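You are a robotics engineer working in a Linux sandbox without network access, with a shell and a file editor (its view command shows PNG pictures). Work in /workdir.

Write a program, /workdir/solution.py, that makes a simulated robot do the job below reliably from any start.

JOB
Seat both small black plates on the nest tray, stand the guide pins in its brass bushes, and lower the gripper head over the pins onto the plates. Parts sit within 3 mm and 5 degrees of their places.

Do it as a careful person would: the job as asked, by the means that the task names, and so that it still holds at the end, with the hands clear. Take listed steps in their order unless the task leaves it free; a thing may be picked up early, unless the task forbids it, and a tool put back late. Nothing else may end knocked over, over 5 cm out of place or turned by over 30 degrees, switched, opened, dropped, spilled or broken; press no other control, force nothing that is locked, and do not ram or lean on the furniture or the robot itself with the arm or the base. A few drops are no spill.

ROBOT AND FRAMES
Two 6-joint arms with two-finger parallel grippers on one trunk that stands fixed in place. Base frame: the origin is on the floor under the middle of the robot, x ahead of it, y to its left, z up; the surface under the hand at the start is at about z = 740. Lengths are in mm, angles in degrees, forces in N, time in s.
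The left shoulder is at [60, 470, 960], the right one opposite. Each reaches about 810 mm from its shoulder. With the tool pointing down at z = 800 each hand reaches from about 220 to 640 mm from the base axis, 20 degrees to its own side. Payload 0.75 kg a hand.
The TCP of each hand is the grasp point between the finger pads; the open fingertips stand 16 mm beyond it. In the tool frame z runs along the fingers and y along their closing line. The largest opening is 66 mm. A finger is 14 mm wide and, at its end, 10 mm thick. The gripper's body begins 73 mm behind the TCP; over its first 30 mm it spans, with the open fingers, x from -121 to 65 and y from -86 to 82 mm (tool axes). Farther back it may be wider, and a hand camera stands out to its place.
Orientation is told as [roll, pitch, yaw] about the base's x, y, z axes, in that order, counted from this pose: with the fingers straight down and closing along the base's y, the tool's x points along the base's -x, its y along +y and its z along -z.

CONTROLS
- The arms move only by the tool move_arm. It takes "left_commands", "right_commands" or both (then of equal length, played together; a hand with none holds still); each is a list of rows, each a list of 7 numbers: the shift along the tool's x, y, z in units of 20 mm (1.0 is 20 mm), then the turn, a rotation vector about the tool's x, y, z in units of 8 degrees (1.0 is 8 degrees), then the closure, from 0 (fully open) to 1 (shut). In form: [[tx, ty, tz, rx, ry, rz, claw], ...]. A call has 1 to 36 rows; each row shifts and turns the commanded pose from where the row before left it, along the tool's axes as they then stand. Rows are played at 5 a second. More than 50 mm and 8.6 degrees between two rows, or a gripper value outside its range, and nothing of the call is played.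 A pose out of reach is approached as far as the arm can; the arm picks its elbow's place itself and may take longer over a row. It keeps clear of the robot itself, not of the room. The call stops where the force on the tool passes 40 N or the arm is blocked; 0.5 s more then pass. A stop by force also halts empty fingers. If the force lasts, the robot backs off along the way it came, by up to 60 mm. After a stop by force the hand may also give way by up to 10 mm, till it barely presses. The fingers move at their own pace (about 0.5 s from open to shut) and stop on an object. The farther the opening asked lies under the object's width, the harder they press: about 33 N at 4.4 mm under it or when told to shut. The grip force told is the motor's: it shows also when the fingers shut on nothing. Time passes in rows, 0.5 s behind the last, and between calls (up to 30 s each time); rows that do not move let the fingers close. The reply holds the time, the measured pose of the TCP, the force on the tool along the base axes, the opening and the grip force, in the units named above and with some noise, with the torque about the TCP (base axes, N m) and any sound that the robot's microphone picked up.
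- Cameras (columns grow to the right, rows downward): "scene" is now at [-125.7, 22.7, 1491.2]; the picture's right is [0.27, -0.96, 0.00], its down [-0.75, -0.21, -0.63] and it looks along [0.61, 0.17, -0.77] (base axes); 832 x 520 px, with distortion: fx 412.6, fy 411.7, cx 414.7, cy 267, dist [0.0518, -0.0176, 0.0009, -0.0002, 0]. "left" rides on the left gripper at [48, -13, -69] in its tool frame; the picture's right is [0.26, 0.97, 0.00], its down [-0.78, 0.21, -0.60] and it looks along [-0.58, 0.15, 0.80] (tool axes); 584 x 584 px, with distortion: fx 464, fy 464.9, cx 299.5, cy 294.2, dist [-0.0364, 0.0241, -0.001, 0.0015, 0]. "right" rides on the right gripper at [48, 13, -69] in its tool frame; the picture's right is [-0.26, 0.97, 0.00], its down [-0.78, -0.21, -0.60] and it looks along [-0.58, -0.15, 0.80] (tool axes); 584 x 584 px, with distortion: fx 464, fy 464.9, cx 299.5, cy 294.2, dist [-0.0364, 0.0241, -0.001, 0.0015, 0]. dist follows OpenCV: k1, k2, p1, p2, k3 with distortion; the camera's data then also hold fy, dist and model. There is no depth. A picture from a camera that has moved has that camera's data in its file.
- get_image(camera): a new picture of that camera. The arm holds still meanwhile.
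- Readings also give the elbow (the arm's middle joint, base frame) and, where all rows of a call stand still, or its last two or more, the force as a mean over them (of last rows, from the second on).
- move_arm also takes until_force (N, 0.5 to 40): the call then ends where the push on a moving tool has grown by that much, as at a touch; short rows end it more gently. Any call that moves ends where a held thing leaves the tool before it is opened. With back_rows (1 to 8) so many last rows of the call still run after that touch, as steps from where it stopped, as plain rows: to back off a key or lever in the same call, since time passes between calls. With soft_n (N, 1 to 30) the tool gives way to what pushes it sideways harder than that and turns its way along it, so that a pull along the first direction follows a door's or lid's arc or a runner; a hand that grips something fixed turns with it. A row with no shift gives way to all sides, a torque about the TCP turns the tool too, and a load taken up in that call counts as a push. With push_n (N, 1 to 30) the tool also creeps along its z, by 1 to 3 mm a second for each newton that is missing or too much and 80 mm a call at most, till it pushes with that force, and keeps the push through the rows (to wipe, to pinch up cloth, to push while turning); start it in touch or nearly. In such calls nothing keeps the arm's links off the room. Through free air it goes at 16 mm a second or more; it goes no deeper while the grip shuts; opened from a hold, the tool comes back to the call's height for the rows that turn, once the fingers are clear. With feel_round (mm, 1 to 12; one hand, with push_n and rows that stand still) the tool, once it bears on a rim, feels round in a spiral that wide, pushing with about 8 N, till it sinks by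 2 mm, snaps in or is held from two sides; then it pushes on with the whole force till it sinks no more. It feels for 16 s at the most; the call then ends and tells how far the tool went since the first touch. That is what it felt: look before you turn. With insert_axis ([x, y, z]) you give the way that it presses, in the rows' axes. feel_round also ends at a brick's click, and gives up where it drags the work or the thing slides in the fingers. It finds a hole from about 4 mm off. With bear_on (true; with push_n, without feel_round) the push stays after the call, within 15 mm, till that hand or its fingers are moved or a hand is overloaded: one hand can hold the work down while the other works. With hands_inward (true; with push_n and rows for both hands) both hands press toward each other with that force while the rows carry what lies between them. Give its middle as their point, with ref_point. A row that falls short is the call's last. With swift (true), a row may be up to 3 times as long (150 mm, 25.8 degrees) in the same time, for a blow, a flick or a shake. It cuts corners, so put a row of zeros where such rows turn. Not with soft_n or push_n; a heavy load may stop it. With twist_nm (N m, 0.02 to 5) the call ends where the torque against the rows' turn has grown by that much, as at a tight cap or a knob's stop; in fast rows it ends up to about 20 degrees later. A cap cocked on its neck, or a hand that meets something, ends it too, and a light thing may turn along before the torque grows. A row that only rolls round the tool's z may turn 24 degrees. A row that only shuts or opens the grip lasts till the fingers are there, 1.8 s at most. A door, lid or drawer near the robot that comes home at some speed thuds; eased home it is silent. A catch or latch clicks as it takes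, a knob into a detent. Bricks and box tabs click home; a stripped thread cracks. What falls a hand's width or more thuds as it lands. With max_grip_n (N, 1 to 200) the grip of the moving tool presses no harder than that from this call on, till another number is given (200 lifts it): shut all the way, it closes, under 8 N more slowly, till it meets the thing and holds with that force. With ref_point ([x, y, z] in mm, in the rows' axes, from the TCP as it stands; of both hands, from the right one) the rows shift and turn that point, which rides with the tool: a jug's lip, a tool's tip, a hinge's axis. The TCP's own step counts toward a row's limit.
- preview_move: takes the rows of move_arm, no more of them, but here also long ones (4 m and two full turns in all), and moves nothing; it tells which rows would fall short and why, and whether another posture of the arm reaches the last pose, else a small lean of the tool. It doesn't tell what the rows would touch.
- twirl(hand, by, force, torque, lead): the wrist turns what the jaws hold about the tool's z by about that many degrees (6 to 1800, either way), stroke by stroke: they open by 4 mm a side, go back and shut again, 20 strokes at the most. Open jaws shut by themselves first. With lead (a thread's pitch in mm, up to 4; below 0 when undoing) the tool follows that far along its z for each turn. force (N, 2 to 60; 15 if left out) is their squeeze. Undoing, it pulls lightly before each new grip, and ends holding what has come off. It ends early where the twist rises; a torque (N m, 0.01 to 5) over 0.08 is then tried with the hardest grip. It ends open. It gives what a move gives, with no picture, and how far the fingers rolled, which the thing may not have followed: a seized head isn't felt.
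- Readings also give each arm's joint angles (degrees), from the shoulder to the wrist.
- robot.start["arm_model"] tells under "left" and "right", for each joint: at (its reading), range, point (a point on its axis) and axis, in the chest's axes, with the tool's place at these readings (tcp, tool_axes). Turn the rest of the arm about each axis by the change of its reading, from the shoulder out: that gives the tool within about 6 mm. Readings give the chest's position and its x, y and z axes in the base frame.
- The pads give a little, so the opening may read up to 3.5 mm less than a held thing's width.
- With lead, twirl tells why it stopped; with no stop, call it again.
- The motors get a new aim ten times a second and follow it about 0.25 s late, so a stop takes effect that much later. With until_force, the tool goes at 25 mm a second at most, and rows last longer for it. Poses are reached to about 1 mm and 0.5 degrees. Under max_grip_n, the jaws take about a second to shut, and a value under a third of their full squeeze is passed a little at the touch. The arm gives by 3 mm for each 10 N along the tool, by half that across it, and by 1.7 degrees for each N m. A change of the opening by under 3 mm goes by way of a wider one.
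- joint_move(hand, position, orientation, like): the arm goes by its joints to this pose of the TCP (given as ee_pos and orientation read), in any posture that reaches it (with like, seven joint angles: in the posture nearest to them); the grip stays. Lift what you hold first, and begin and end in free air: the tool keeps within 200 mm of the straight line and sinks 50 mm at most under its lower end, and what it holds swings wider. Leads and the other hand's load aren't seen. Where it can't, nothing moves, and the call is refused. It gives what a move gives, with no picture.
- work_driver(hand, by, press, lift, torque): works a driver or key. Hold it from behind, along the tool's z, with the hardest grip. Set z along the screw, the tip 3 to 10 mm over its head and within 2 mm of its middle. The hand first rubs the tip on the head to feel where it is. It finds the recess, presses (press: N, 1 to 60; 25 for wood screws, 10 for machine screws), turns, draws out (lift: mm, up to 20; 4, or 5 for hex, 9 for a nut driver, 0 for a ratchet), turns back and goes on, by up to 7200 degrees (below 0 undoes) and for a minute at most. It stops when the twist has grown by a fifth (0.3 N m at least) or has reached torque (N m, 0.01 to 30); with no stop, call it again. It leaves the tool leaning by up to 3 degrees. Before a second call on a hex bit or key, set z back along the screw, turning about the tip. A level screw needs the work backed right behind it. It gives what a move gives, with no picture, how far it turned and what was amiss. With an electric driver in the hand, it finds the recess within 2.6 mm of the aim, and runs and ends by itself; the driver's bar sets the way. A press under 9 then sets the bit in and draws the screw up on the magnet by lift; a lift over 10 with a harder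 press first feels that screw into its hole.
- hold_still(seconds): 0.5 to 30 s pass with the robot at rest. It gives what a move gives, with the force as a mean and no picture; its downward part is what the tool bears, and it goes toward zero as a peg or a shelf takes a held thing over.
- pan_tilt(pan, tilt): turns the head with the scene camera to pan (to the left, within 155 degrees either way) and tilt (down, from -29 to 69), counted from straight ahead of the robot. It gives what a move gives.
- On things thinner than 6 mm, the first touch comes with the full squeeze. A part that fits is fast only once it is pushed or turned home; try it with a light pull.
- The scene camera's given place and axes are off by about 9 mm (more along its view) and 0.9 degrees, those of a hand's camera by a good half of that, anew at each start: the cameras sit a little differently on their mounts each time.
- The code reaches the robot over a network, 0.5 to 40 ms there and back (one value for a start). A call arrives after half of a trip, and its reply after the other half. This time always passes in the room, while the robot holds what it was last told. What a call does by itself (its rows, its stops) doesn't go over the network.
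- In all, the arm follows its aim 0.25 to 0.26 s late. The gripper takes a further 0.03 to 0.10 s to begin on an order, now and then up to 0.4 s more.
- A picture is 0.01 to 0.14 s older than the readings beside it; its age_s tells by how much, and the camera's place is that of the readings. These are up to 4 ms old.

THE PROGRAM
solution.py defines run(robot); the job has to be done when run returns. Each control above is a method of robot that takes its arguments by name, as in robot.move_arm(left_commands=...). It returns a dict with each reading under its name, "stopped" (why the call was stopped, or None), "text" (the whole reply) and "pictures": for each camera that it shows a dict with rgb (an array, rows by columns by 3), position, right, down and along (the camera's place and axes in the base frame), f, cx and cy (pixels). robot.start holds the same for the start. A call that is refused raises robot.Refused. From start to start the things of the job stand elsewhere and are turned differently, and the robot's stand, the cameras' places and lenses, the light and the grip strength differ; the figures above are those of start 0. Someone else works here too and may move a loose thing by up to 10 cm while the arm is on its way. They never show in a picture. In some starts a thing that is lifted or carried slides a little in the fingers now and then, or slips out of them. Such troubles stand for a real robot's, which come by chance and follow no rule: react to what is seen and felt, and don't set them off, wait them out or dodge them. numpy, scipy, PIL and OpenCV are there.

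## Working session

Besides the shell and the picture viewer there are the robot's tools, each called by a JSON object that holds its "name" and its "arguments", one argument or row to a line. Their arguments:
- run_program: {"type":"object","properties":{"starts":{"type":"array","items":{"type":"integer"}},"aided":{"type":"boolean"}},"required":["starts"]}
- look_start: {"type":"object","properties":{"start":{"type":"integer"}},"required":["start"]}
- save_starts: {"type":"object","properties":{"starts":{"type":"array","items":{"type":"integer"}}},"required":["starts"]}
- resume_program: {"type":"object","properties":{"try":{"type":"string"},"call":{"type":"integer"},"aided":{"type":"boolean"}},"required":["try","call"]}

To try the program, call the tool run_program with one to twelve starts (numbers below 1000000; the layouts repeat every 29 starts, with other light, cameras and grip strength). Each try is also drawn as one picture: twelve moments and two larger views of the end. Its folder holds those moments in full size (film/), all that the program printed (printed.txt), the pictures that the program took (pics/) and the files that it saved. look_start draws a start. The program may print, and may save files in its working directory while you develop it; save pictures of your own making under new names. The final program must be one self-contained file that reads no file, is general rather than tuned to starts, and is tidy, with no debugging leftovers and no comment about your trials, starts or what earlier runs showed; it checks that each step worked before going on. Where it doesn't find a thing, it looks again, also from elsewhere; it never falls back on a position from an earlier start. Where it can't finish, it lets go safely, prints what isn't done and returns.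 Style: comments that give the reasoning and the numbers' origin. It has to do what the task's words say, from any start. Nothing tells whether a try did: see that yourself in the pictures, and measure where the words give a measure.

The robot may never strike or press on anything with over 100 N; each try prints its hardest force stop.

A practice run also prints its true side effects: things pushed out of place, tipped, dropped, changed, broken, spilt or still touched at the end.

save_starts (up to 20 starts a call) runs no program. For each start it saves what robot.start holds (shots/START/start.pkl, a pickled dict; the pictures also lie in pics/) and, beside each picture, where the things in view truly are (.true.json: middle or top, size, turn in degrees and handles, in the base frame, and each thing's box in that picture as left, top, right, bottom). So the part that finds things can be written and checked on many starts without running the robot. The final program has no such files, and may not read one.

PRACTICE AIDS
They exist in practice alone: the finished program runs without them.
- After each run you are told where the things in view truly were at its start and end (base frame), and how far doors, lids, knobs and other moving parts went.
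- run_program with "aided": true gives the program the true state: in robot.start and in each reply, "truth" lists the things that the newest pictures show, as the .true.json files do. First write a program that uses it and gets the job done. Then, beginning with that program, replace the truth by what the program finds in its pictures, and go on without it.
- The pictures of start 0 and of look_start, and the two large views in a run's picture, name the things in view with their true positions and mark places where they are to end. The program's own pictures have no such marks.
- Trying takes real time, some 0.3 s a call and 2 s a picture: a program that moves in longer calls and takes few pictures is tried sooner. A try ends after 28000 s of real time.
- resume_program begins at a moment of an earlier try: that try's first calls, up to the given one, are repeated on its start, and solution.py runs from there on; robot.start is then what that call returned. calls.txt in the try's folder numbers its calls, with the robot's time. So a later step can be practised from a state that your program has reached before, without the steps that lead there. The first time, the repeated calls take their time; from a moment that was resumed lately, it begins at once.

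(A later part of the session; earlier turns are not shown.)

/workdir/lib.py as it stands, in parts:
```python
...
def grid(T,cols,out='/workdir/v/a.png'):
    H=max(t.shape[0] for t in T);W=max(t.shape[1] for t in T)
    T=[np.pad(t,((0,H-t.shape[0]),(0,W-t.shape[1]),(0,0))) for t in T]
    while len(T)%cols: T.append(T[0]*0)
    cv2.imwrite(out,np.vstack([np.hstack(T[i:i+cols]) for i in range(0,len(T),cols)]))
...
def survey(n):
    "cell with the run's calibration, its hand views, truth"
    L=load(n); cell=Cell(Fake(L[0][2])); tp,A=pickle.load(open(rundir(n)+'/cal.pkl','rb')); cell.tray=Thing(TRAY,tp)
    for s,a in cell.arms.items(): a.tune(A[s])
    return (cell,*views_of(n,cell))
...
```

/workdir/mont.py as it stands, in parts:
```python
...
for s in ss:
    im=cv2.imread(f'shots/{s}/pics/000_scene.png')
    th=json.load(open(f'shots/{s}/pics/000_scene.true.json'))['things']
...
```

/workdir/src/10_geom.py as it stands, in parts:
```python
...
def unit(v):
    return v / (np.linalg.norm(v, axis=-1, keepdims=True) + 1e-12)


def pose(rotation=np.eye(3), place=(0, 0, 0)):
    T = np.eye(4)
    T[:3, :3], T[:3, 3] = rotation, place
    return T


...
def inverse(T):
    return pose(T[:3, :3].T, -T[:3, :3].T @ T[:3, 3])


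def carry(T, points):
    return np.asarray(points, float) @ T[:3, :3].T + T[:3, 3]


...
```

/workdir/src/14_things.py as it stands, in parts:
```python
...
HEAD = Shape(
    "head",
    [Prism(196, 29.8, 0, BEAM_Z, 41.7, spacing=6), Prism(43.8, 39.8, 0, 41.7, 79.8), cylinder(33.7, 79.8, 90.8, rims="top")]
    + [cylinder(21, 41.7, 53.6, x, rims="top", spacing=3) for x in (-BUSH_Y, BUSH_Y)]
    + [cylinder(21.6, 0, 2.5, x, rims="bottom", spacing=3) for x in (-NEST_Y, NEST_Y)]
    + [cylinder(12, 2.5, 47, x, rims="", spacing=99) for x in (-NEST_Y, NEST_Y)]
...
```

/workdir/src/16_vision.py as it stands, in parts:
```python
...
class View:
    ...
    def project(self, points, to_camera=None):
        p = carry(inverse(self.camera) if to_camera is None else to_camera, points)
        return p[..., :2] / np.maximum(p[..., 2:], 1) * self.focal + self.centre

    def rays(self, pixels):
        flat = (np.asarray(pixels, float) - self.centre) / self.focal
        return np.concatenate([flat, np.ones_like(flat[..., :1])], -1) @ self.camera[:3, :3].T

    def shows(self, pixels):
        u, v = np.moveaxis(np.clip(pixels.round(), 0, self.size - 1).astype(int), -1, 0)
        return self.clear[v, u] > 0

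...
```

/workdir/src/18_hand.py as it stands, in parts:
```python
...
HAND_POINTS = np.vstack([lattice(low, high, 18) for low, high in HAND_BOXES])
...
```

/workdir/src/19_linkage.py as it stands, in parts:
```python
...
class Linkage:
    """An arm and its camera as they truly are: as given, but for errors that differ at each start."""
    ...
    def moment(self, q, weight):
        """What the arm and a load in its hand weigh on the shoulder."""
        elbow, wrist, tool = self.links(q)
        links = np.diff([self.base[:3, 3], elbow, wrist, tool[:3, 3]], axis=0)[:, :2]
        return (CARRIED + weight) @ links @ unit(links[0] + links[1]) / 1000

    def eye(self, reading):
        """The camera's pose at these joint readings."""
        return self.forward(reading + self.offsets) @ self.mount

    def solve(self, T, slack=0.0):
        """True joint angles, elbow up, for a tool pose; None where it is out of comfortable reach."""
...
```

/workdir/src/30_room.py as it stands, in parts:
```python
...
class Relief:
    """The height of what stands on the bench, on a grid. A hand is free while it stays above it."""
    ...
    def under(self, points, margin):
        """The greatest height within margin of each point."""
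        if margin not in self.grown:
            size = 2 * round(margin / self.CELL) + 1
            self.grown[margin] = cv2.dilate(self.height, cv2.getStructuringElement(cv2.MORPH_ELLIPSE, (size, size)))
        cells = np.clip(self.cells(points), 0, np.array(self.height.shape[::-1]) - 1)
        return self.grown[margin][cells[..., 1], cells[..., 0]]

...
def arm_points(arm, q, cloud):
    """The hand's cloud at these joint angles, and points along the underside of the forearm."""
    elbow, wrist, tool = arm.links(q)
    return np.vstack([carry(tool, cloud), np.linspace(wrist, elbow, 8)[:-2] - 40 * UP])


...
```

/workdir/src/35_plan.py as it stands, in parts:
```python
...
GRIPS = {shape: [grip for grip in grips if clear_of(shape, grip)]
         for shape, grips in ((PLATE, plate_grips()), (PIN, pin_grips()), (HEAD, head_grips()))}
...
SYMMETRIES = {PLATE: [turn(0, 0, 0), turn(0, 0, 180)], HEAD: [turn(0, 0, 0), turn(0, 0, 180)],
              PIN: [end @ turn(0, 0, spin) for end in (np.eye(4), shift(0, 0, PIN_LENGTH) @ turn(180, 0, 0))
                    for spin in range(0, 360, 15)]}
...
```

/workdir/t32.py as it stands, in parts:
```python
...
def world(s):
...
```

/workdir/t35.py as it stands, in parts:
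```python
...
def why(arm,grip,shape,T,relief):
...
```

```bash
cd /workdir && python3 t35.py 9.h.0 10.h.0 28.h.0 12.h.0 27.h.0 11.h.0 24.h.0 26.h.0; python3 - <<'E'
from lib import *
for g in GRIPS[HEAD]: print(g.width, g.pose[:3,2], g.pose[:3,3], round(g.cost,1))
E
```

```text
{'plate': 126, 'pin': 13, 'head': 24}
9.h.0 [710. 132. 760.] [  23.32 -114.64 -114.64] tray [365. 190. 757.]
   left d=733 pick {'flat': 36, 'reach0': 12} put {'ok': 33, 'reach1': 4, 'flat': 8, 'body': 3}
      []
   right d=886 pick {'flat': 36, 'reach0': 12} put {'reach0': 40, 'flat': 8}
      []
10.h.0 [696. 201. 760.] [ 88.31 -20.39 -20.39] tray [365.  90. 757.]
   left d=691 pick {'flat': 36, 'reach0': 12} put {'ok': 27, 'reach1': 4, 'reach0': 6, 'flat': 8, 'body': 3}
      []
   right d=925 pick {'flat': 36, 'reach0': 12} put {'reach0': 26, 'ok': 8, 'body': 4, 'reach2': 2, 'flat': 8}
      []
28.h.0 [708. 197. 760.] [ 87.28 -25.85 -25.85] tray [365.  90. 757.]
   left d=703 pick {'flat': 36, 'reach0': 12} put {'ok': 27, 'reach1': 4, 'reach0': 6, 'flat': 8, 'body': 3}
      []
   right d=930 pick {'flat': 36, 'reach0': 12} put {'reach0': 26, 'ok': 9, 'reach2': 2, 'flat': 8, 'body': 3}
      []
12.h.0 [682. 225. 788.] [  5.37  -2.91 122.91] tray [365. 190. 757.]
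   left d=669 pick {'reach0': 36, 'reach3': 1, 'body': 3, 'flat': 8} put {'ok': 32, 'body': 4, 'reach1': 4, 'flat': 8}
      []
   right d=933 pick {'reach0': 40, 'flat': 8} put {'reach0': 40, 'flat': 8}
      []
27.h.0 [632.  143.  785.4] [  -0.   -0. -143.] tray [315.  90. 757.]
   left d=659 pick {'reach0': 32, 'body': 8, 'flat': 8} put {'ok': 31, 'reach1': 5, 'body': 4, 'flat': 8}
      []
   right d=838 pick {'reach0': 40, 'flat': 8} put {'reach0': 23, 'reach3': 2, 'ok': 9, 'body': 5, 'flat': 8, 'reach1': 1}
      []
11.h.0 [478. 321. 760.] [  31.3  -109.16 -109.16] tray [315. 190. 757.]
   left d=444 pick {'flat': 36, 'body': 8, 'fingers': 3, 'ok': 1} put {'ok': 36, 'body': 4, 'flat': 8}
      ['l g6.1 lean0 c4.0']
   right d=895 pick {'flat': 36, 'reach0': 12} put {'reach0': 38, 'ok': 2, 'flat': 8}
      []
24.h.0 [562. 157. 760.] [ 51.05 -92.1  -92.1 ] tray [315. 140. 757.]
   left d=592 pick {'flat': 36, 'reach0': 9, 'ok': 3} put {'ok': 33, 'body': 5, 'reach1': 2, 'flat': 8}
      ['l g4.5 lean15 c0.1', 'l g3.2 lean30 c2.9', 'l g6.1 lean0 c1.4']
   right d=803 pick {'flat': 36, 'reach0': 12} put {'reach0': 34, 'reach3': 2, 'ok': 3, 'body': 1, 'flat': 8}
      []
26.h.0 [440.  68. 760.] [48.32 94.83 94.83] tray [315.  40. 757.]
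   left d=553 pick {'flat': 36, 'reach0': 6, 'ok': 5, 'body': 1} put {'ok': 25, 'reach1': 4, 'reach0': 7, 'body': 4, 'flat': 8}
      ['l g4.5 lean15 c0.9', 'l g4.5 lean15 c0.9', 'l g3.2 lean30 c2.4', 'l g6.1 lean0 c0.6']
   right d=659 pick {'flat': 36, 'reach0': 12} put {'ok': 17, 'reach0': 17, 'body': 5, 'reach1': 1, 'flat': 8}
      []
40 [ 0.  0. -1.] [ 3.5  0.  64. ] 0.0
40 [ 0.21  0.   -0.98] [ 2.8   0.   64.66] 0.2
40 [ 0.41  0.   -0.91] [ 1.98  0.   65.16] 0.9
40 [ 0.56  0.   -0.83] [ 1.22  0.   65.44] 1.8
40 [ 0.69  0.   -0.72] [ 0.43  0.   65.59] 3.1
40 [-0.21  0.   -0.98] [ 4.05  0.   63.21] 0.2
40 [-0.41  0.   -0.91] [ 4.42  0.   62.32] 0.9
40 [-0.56  0.   -0.83] [ 4.58  0.   61.53] 1.8
40 [-0.69  0.   -0.72] [ 4.6   0.   60.73] 3.1
44 [ 0.  0. -1.] [ 0.   3.5 74. ] 1.0
44 [ 0.    0.26 -0.97] [ 0.    1.83 74.7 ] 1.1
44 [ 0.    0.5  -0.87] [ 0.    0.03 74.95] 1.6
44 [ 0.    0.71 -0.71] [-0.   -1.77 74.72] 2.3
44 [ 0.    0.79 -0.62] [-0.   -2.57 74.45] 2.7
44 [ 0.    0.87 -0.5 ] [-0.   -3.45 74.03] 3.2
44 [ 0.    0.97 -0.26] [-0.   -4.89 72.93] 4.5
44 [0. 1. 0.] [-0.  -6.  71.5] 6.1
44 [-0.   -0.26 -0.97] [ 0.    4.93 72.89] 1.1
44 [-0.   -0.5  -0.87] [ 0.    6.03 71.45] 1.6
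44 [-0.   -0.71 -0.71] [ 0.    6.72 69.77] 2.3
44 [-0.   -0.79 -0.62] [ 0.    6.88 68.94] 2.7
44 [-0.   -0.87 -0.5 ] [ 0.    6.95 67.97] 3.2
44 [-0.   -0.97 -0.26] [ 0.    6.7  66.17] 4.5
44 [-0. -1. -0.] [ 0.   6.  64.5] 6.1
```

```bash
cd /workdir && ls shots | tr '\n' ' ' && ls shots/9/pics && python3 - <<'E'
from lib import *
T=[]
for s in (9,10,28,11,12,27):
    im=cv2.imread(f'shots/{s}/pics/000_scene.png'); T.append(cv2.resize(im[120:400,280:620],None,fx=1.6,fy=1.6,interpolation=cv2.INTER_CUBIC)); cv2.putText(T[-1],str(s),(3,20),0,.7,(0,255,255),2)
grid(T,3)
E
```

```text
0 1 10 11 12 13 14 15 16 17 18 19 2 20 21 22 23 24 25 26 27 28 29 3 30 31 32 33 34 35 36 37 38 39 4 5 6 7 8 9 000_left.json
000_left.png
000_left.true.json
000_right.json
000_right.png
000_right.true.json
000_scene.json
000_scene.png
000_scene.true.json
```

View /workdir/v/a.png

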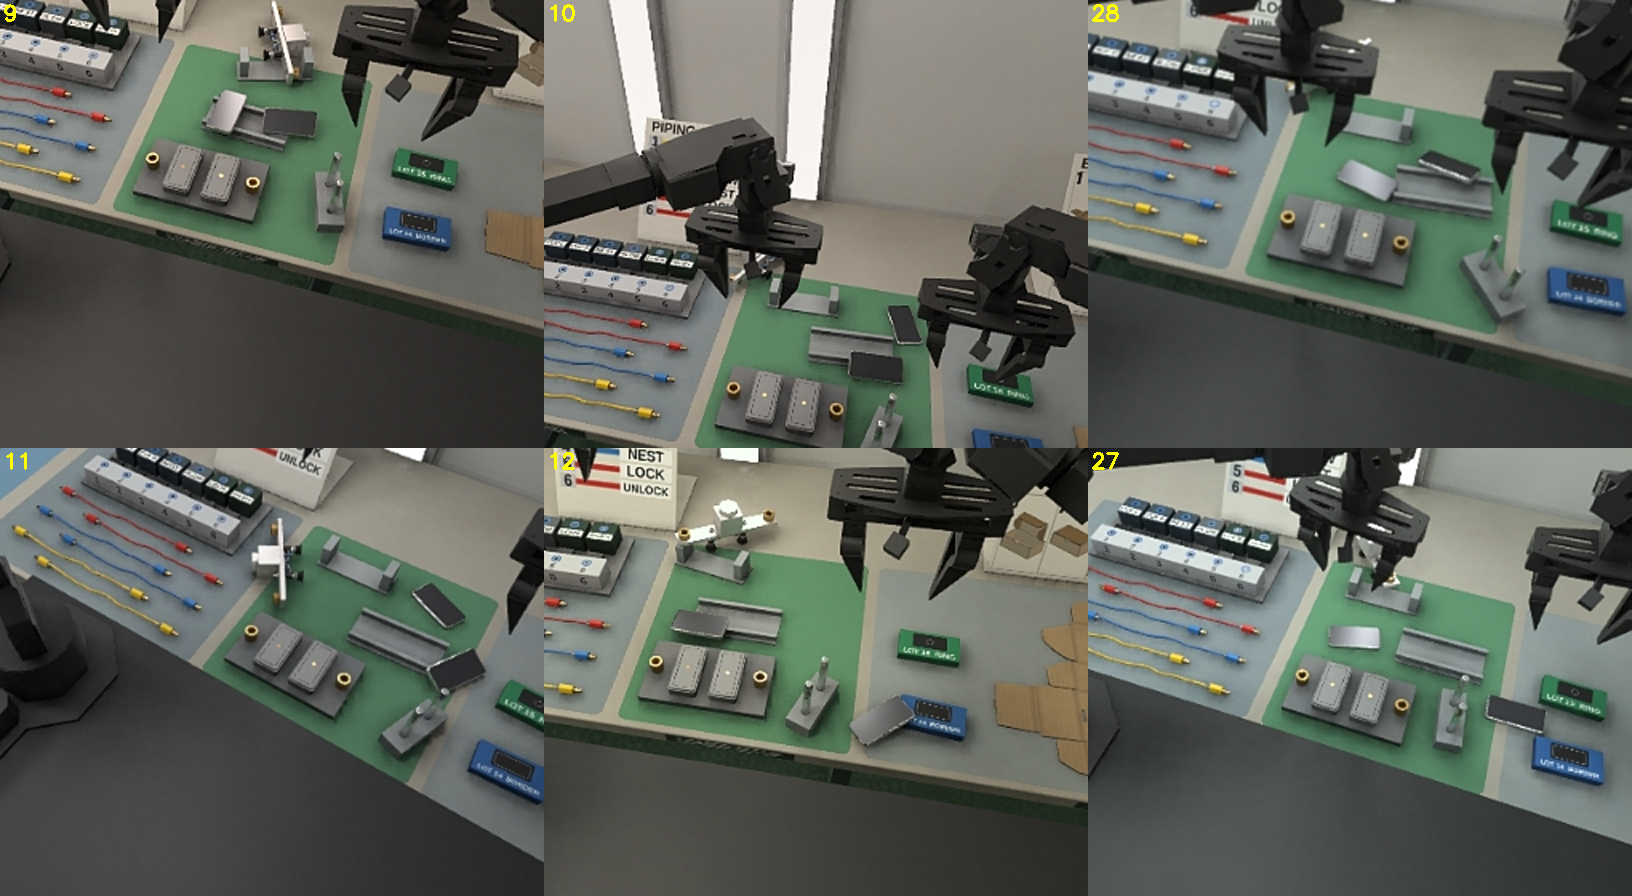

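```bash
cd /workdir && python3 - <<'E'
from t35 import *
arm=Linkage('left')
for s in (27,12):
    tray,TH=world(s); t=[t for t in TH if t.shape is HEAD][0]; R=Relief(tray.pose[:3,3],[o for o in TH+[tray] if o is not t])
    for g in GRIPS[HEAD]:
        for m in SYMMETRIES[HEAD]:
            w=why(arm,g,HEAD,t.pose@m,R)
            if w in('body','reach3'):
                tool=t.pose@m@g.pose; q=arm.solve(tool); P=arm_points(arm,q,HAND_POINTS); c=P[:,2]-R.under(P,8); i=c.argmin()
                print(s,w,g.width,g.pose[:3,2],q,c[i],P[i]-tray.pose[:3,3],carry(inverse(tool),P[i]),arm.moment(q,.44))
E
cat runs/021_start5/log.txt | cut -c1-200 | tail -50
```

```text
{'plate': 126, 'pin': 13, 'head': 24}
27 body 44 [ 0.    0.5  -0.87] [ 25.78  56.03  51.42  18.27  46.85 -36.73] -194.83399310102936 [336.45 141.51 125.17] [ 26.   68.8 -73. ] 1.2591635983328335
27 body 44 [ 0.    0.71 -0.71] [ 23.65  50.55  69.09  48.21  27.7  -66.42] -212.04846686296025 [342.49 162.08 107.95] [ 26.  86. -73.] 1.2146646500869511
27 body 44 [ 0.    0.79 -0.62] [ 22.73  49.98  74.44  72.77  24.58 -90.94] -221.09298540542443 [339.88 165.54  98.91] [ 26.  86. -73.] 1.2000169618862009
27 body 44 [ 0.    0.87 -0.5 ] [  21.78   50.56   78.83  100.54   27.17 -118.68] -231.98557158515007 [337.74 168.38  88.01] [ 26.  86. -73.] 1.1881627981675533
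27 body 44 [-0.   -0.5  -0.87] [ 25.5   54.9   54.37  18.98  45.21 142.11] -198.33399310102925 [346.54 156.71 121.67] [-26. -86. -73.] 1.2480164249206454
27 body 44 [-0.   -0.71 -0.71] [ 23.39  50.28  70.74  50.38  26.98 110.99] -216.998214331266 [339.51 166.03 103.  ] [-26. -86. -73.] 1.2066938825828883
27 body 44 [-0.   -0.79 -0.62] [22.48 50.   75.68 75.41 24.42 86.01] -226.60906068067152 [337.29 168.98  93.39] [-26. -86. -73.] 1.1936543550829288
27 body 44 [-0.   -0.87 -0.5 ] [ 21.57  50.88  79.64 102.49  27.55  58.98] -238.047749411641 [335.63 171.18  81.95] [-26. -86. -73.] 1.1836565840967486
12 reach3 40 [ 0.56  0.   -0.83] [ 16.24  65.74  33.08  21.39  60.19 -48.03] -178.1563690370932 [352.22 138.68 141.84] [ 26.  86. -99.] 1.3028447061250656
12 body 40 [ 0.69  0.   -0.72] [ 14.3   59.43  49.56  36.14  46.35 -62.4 ] -201.45308093871972 [349.84 142.34 118.55] [ 26.  86. -86.] 1.2743999631565568
12 body 40 [-0.56  0.   -0.83] [ 15.85  63.92  37.41  22.09  58.02 130.48] -192.9200925716293 [352.31 138.52 127.08] [-26. -86. -86.] 1.2928159612069368
12 body 40 [-0.69  0.   -0.72] [ 13.93  58.77  51.8   37.2   45.29 115.9 ] -215.9612211750092 [351.33 140.04 104.04] [-26. -86. -73.] 1.2663116030041317cat: runs/021_start5/log.txt: No such file or directory
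```

```bash
cd /workdir && ls runs/021_start5 runs/021_start21 && python3 - <<'E'
from lib import *
T=[];K=[]
for n in ['21.5','21.21','14.25','13.12','13.10','22.17']:
    cell,V,tr=survey(n); p=cell.tray.pose[:3,3]
    pts=p+np.array([(360,150,5),(380,150,120)])
    for i,v in enumerate(V):
        uv=v.project(pts)
        if v.shows(uv).all():
            im=v.rgb[...,::-1].copy()
            for u in uv: cv2.circle(im,tuple(u.astype(int)),3,(0,0,255),-1)
            cv2.putText(im,'%s #%d'%(n,i),(3,16),0,.6,(0,255,255),2); T.append(cv2.resize(im,None,fx=.62,fy=.62,interpolation=cv2.INTER_AREA))
print(len(T)); grid(T[:12],4)
E
```

```text
runs/021_start21:
calls.txt
ev.pkl
film
film.png
pics
printed.txt
rec.pkl
solution.py

runs/021_start5:
calls.txt
ev.pkl
film
film.png
pics
printed.txt
rec.pkl
solution.pyTraceback (most recent call last):
  File "<stdin>", line 4, in <module>
  File "/workdir/lib.py", line 45, in survey
    L=load(n); cell=Cell(Fake(L[0][2])); tp,A=pickle.load(open(rundir(n)+'/cal.pkl','rb')); cell.tray=Thing(TRAY,tp)
                                                          ~~~~^^^^^^^^^^^^^^^^^^^^^^^^^^^
FileNotFoundError: [Errno 2] No such file or directory: '/workdir/runs/021_start5/cal.pkl'
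```

View /workdir/v/a.png

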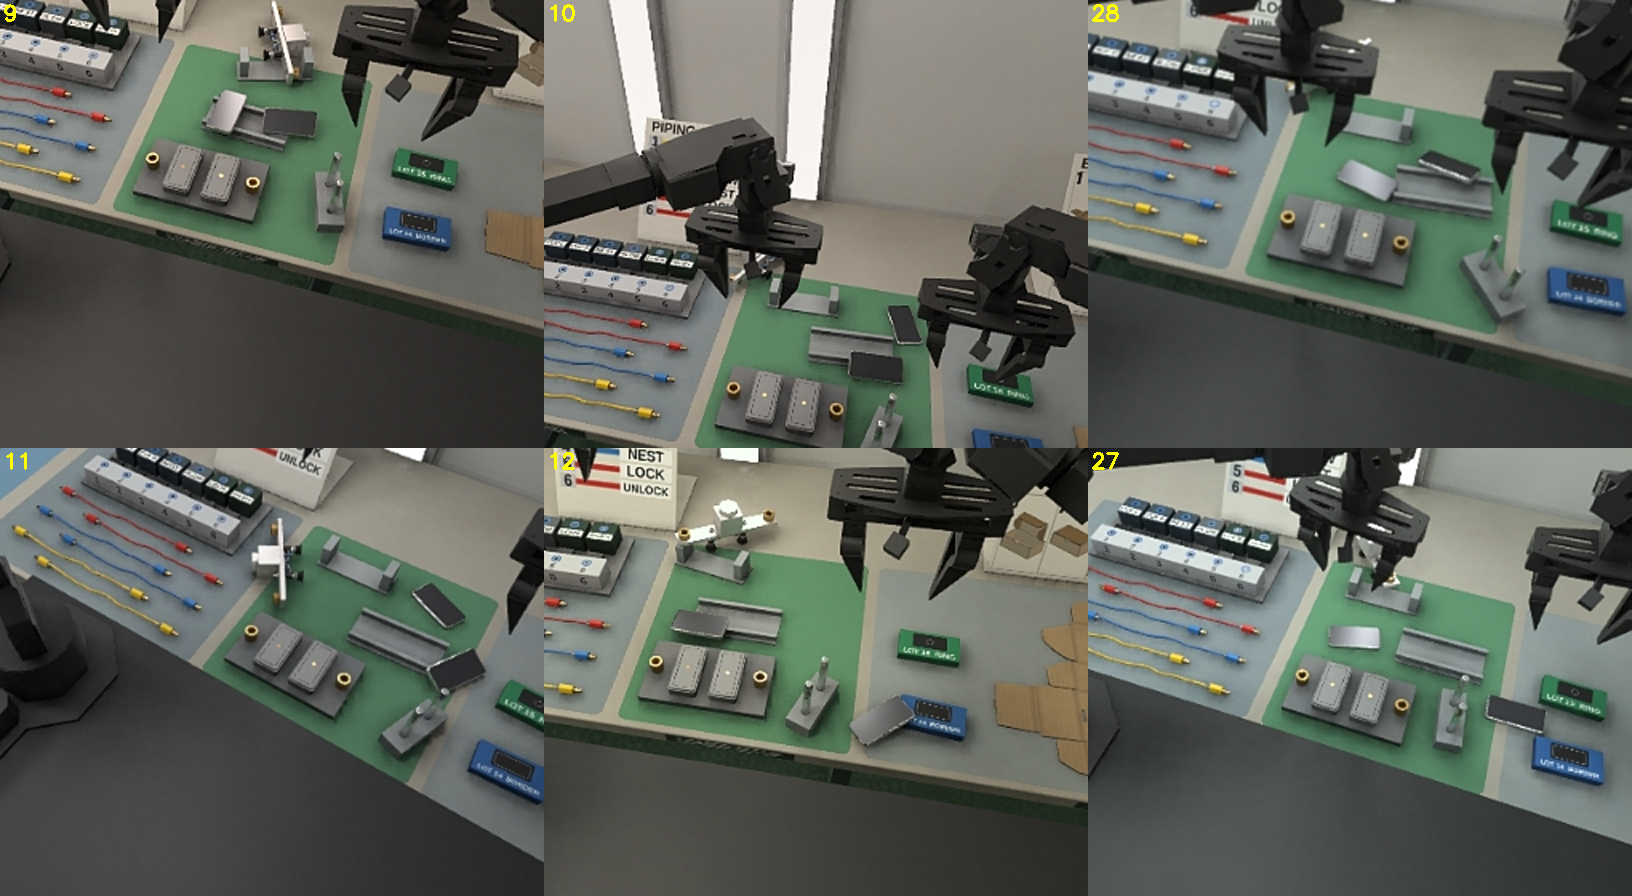

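```bash
cd /workdir && python3 - <<'E'
from lib import *
T=[];K=[]
for n in ['14.25','13.12','13.10','22.17','22.4','13.9','13.1','14.26']:
    cell,V,tr=survey(n); p=cell.tray.pose[:3,3]
    pts=p+np.array([(360,150,5),(380,150,90)])
    for i,v in enumerate(V):
        uv=v.project(pts)
        if v.shows(uv).all():
            im=v.rgb[...,::-1].copy()
            for u in uv: cv2.circle(im,tuple(u.astype(int)),3,(0,0,255),-1)
            cv2.putText(im,'%s #%d'%(n,i),(3,16),0,.6,(0,255,255),2); T.append(cv2.resize(im,None,fx=.6,fy=.6,interpolation=cv2.INTER_AREA))
print(len(T)); grid(T[:12],4)
E
```

```text
27
```

View /workdir/v/a.png

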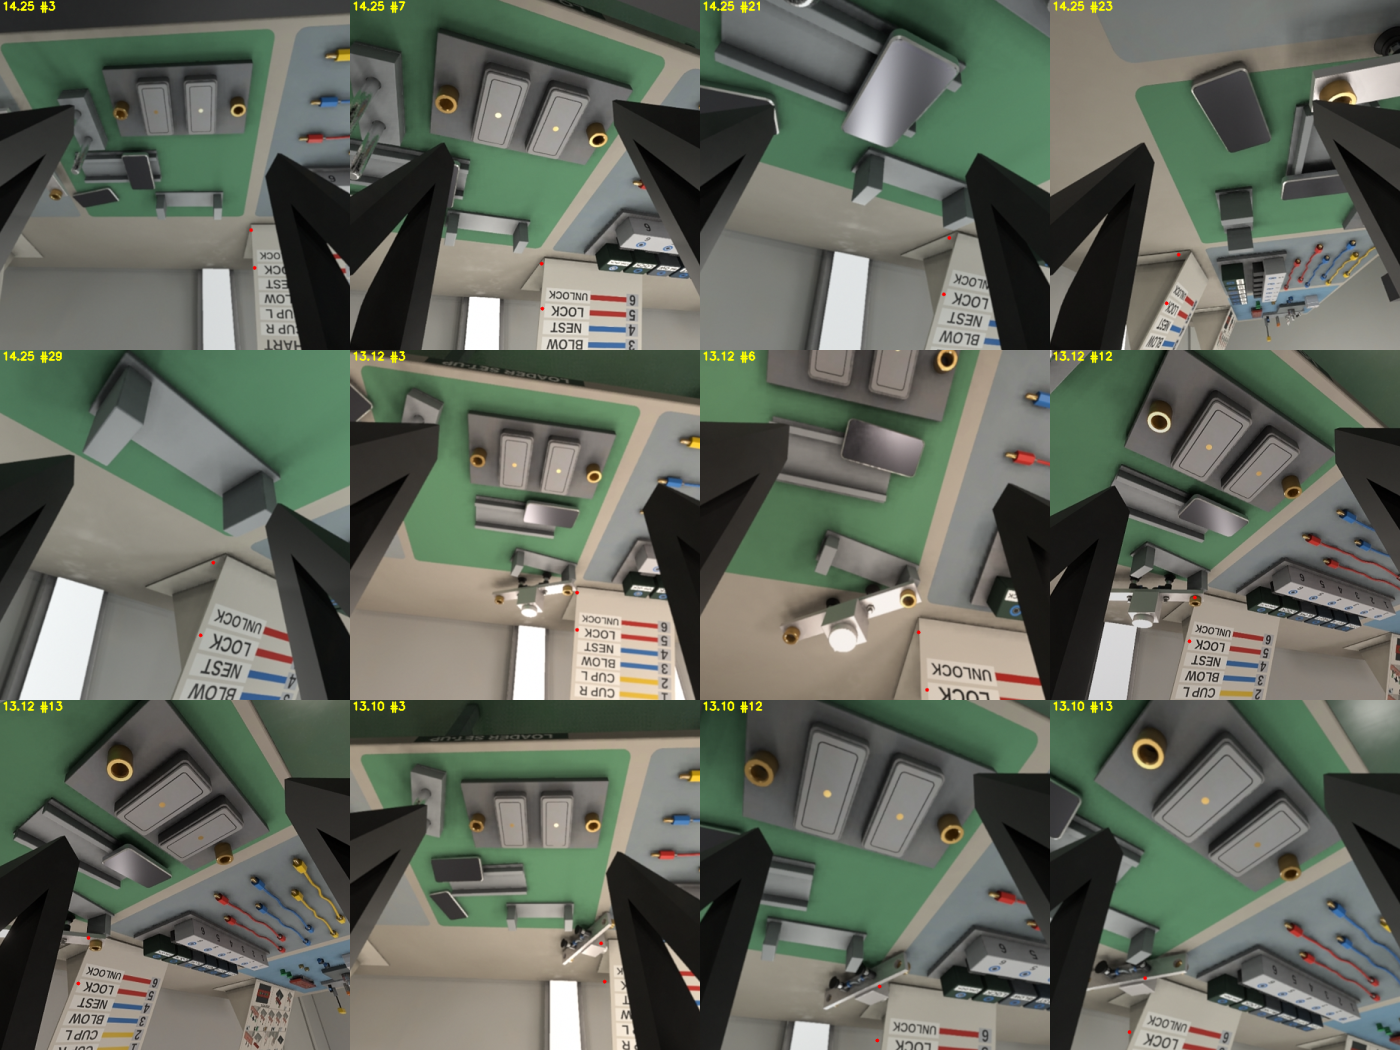

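```bash
cd /workdir && python3 - <<'E'
from lib import *
cell,V,tr=survey('14.25'); p=cell.tray.pose[:3,3]
def tri(obs):
    A=0;b=0
    for i,u in obs:
        d=unit(V[i].rays(np.array(u)/.6)); M=np.eye(3)-np.outer(d,d); A=A+M; b=b+M@V[i].camera[:3,3]
    X=np.linalg.solve(A,b); return X-p,[np.round(V[i].project(X)*.6-u,1) for i,u in obs]
print(tri([(3,(252,224)),(21,(256,234)),(29,(226,206)),(23,(142,252))]))
N=np.array([unit(np.cross(V[i].rays(np.array(a)/.6),V[i].rays(np.array(b)/.6))) for i,a,b in[(3,(252,224),(256,349)),(21,(256,234),(220,349)),(29,(226,206),(172,349)),(23,(142,252),(85,349))]])
print(np.linalg.svd(N)[2][-1],np.linalg.svd(N)[1])
def box(im,v,lo,hi,col):
    C=np.array(list(itertools.product(*zip(lo,hi))),float)+p
    for a,b in itertools.combinations(C,2):
        if (a!=b).sum()==1:
            P=np.linspace(a,b,60); ok=carry(inverse(v.camera),P)[:,2]>20
            for u in v.project(P)[ok]:
                if abs(u).max()<2000: cv2.circle(im,tuple(u.astype(int)),1,col,-1)
T=[]
for n,i in(('13.12',12),('13.10',13),('14.25',23),('14.25',7)):
    cell,V,tr=survey(n); p=cell.tray.pose[:3,3]; v=V[i]; im=v.rgb[...,::-1].copy(); box(im,v,(130,200,0),(320,500,65),(0,0,255)); T.append(im)
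grid(T,2)
E
```

```text
(array([335.28, 147.23,   4.88]), [array([-1. ,  0.6]), array([ 2.2, -1.1]), array([ 0.4, -0.1]), array([-1.1,  0.4])])
[-0.53 -0.   -0.85] [1.86 0.72 0.03]
```

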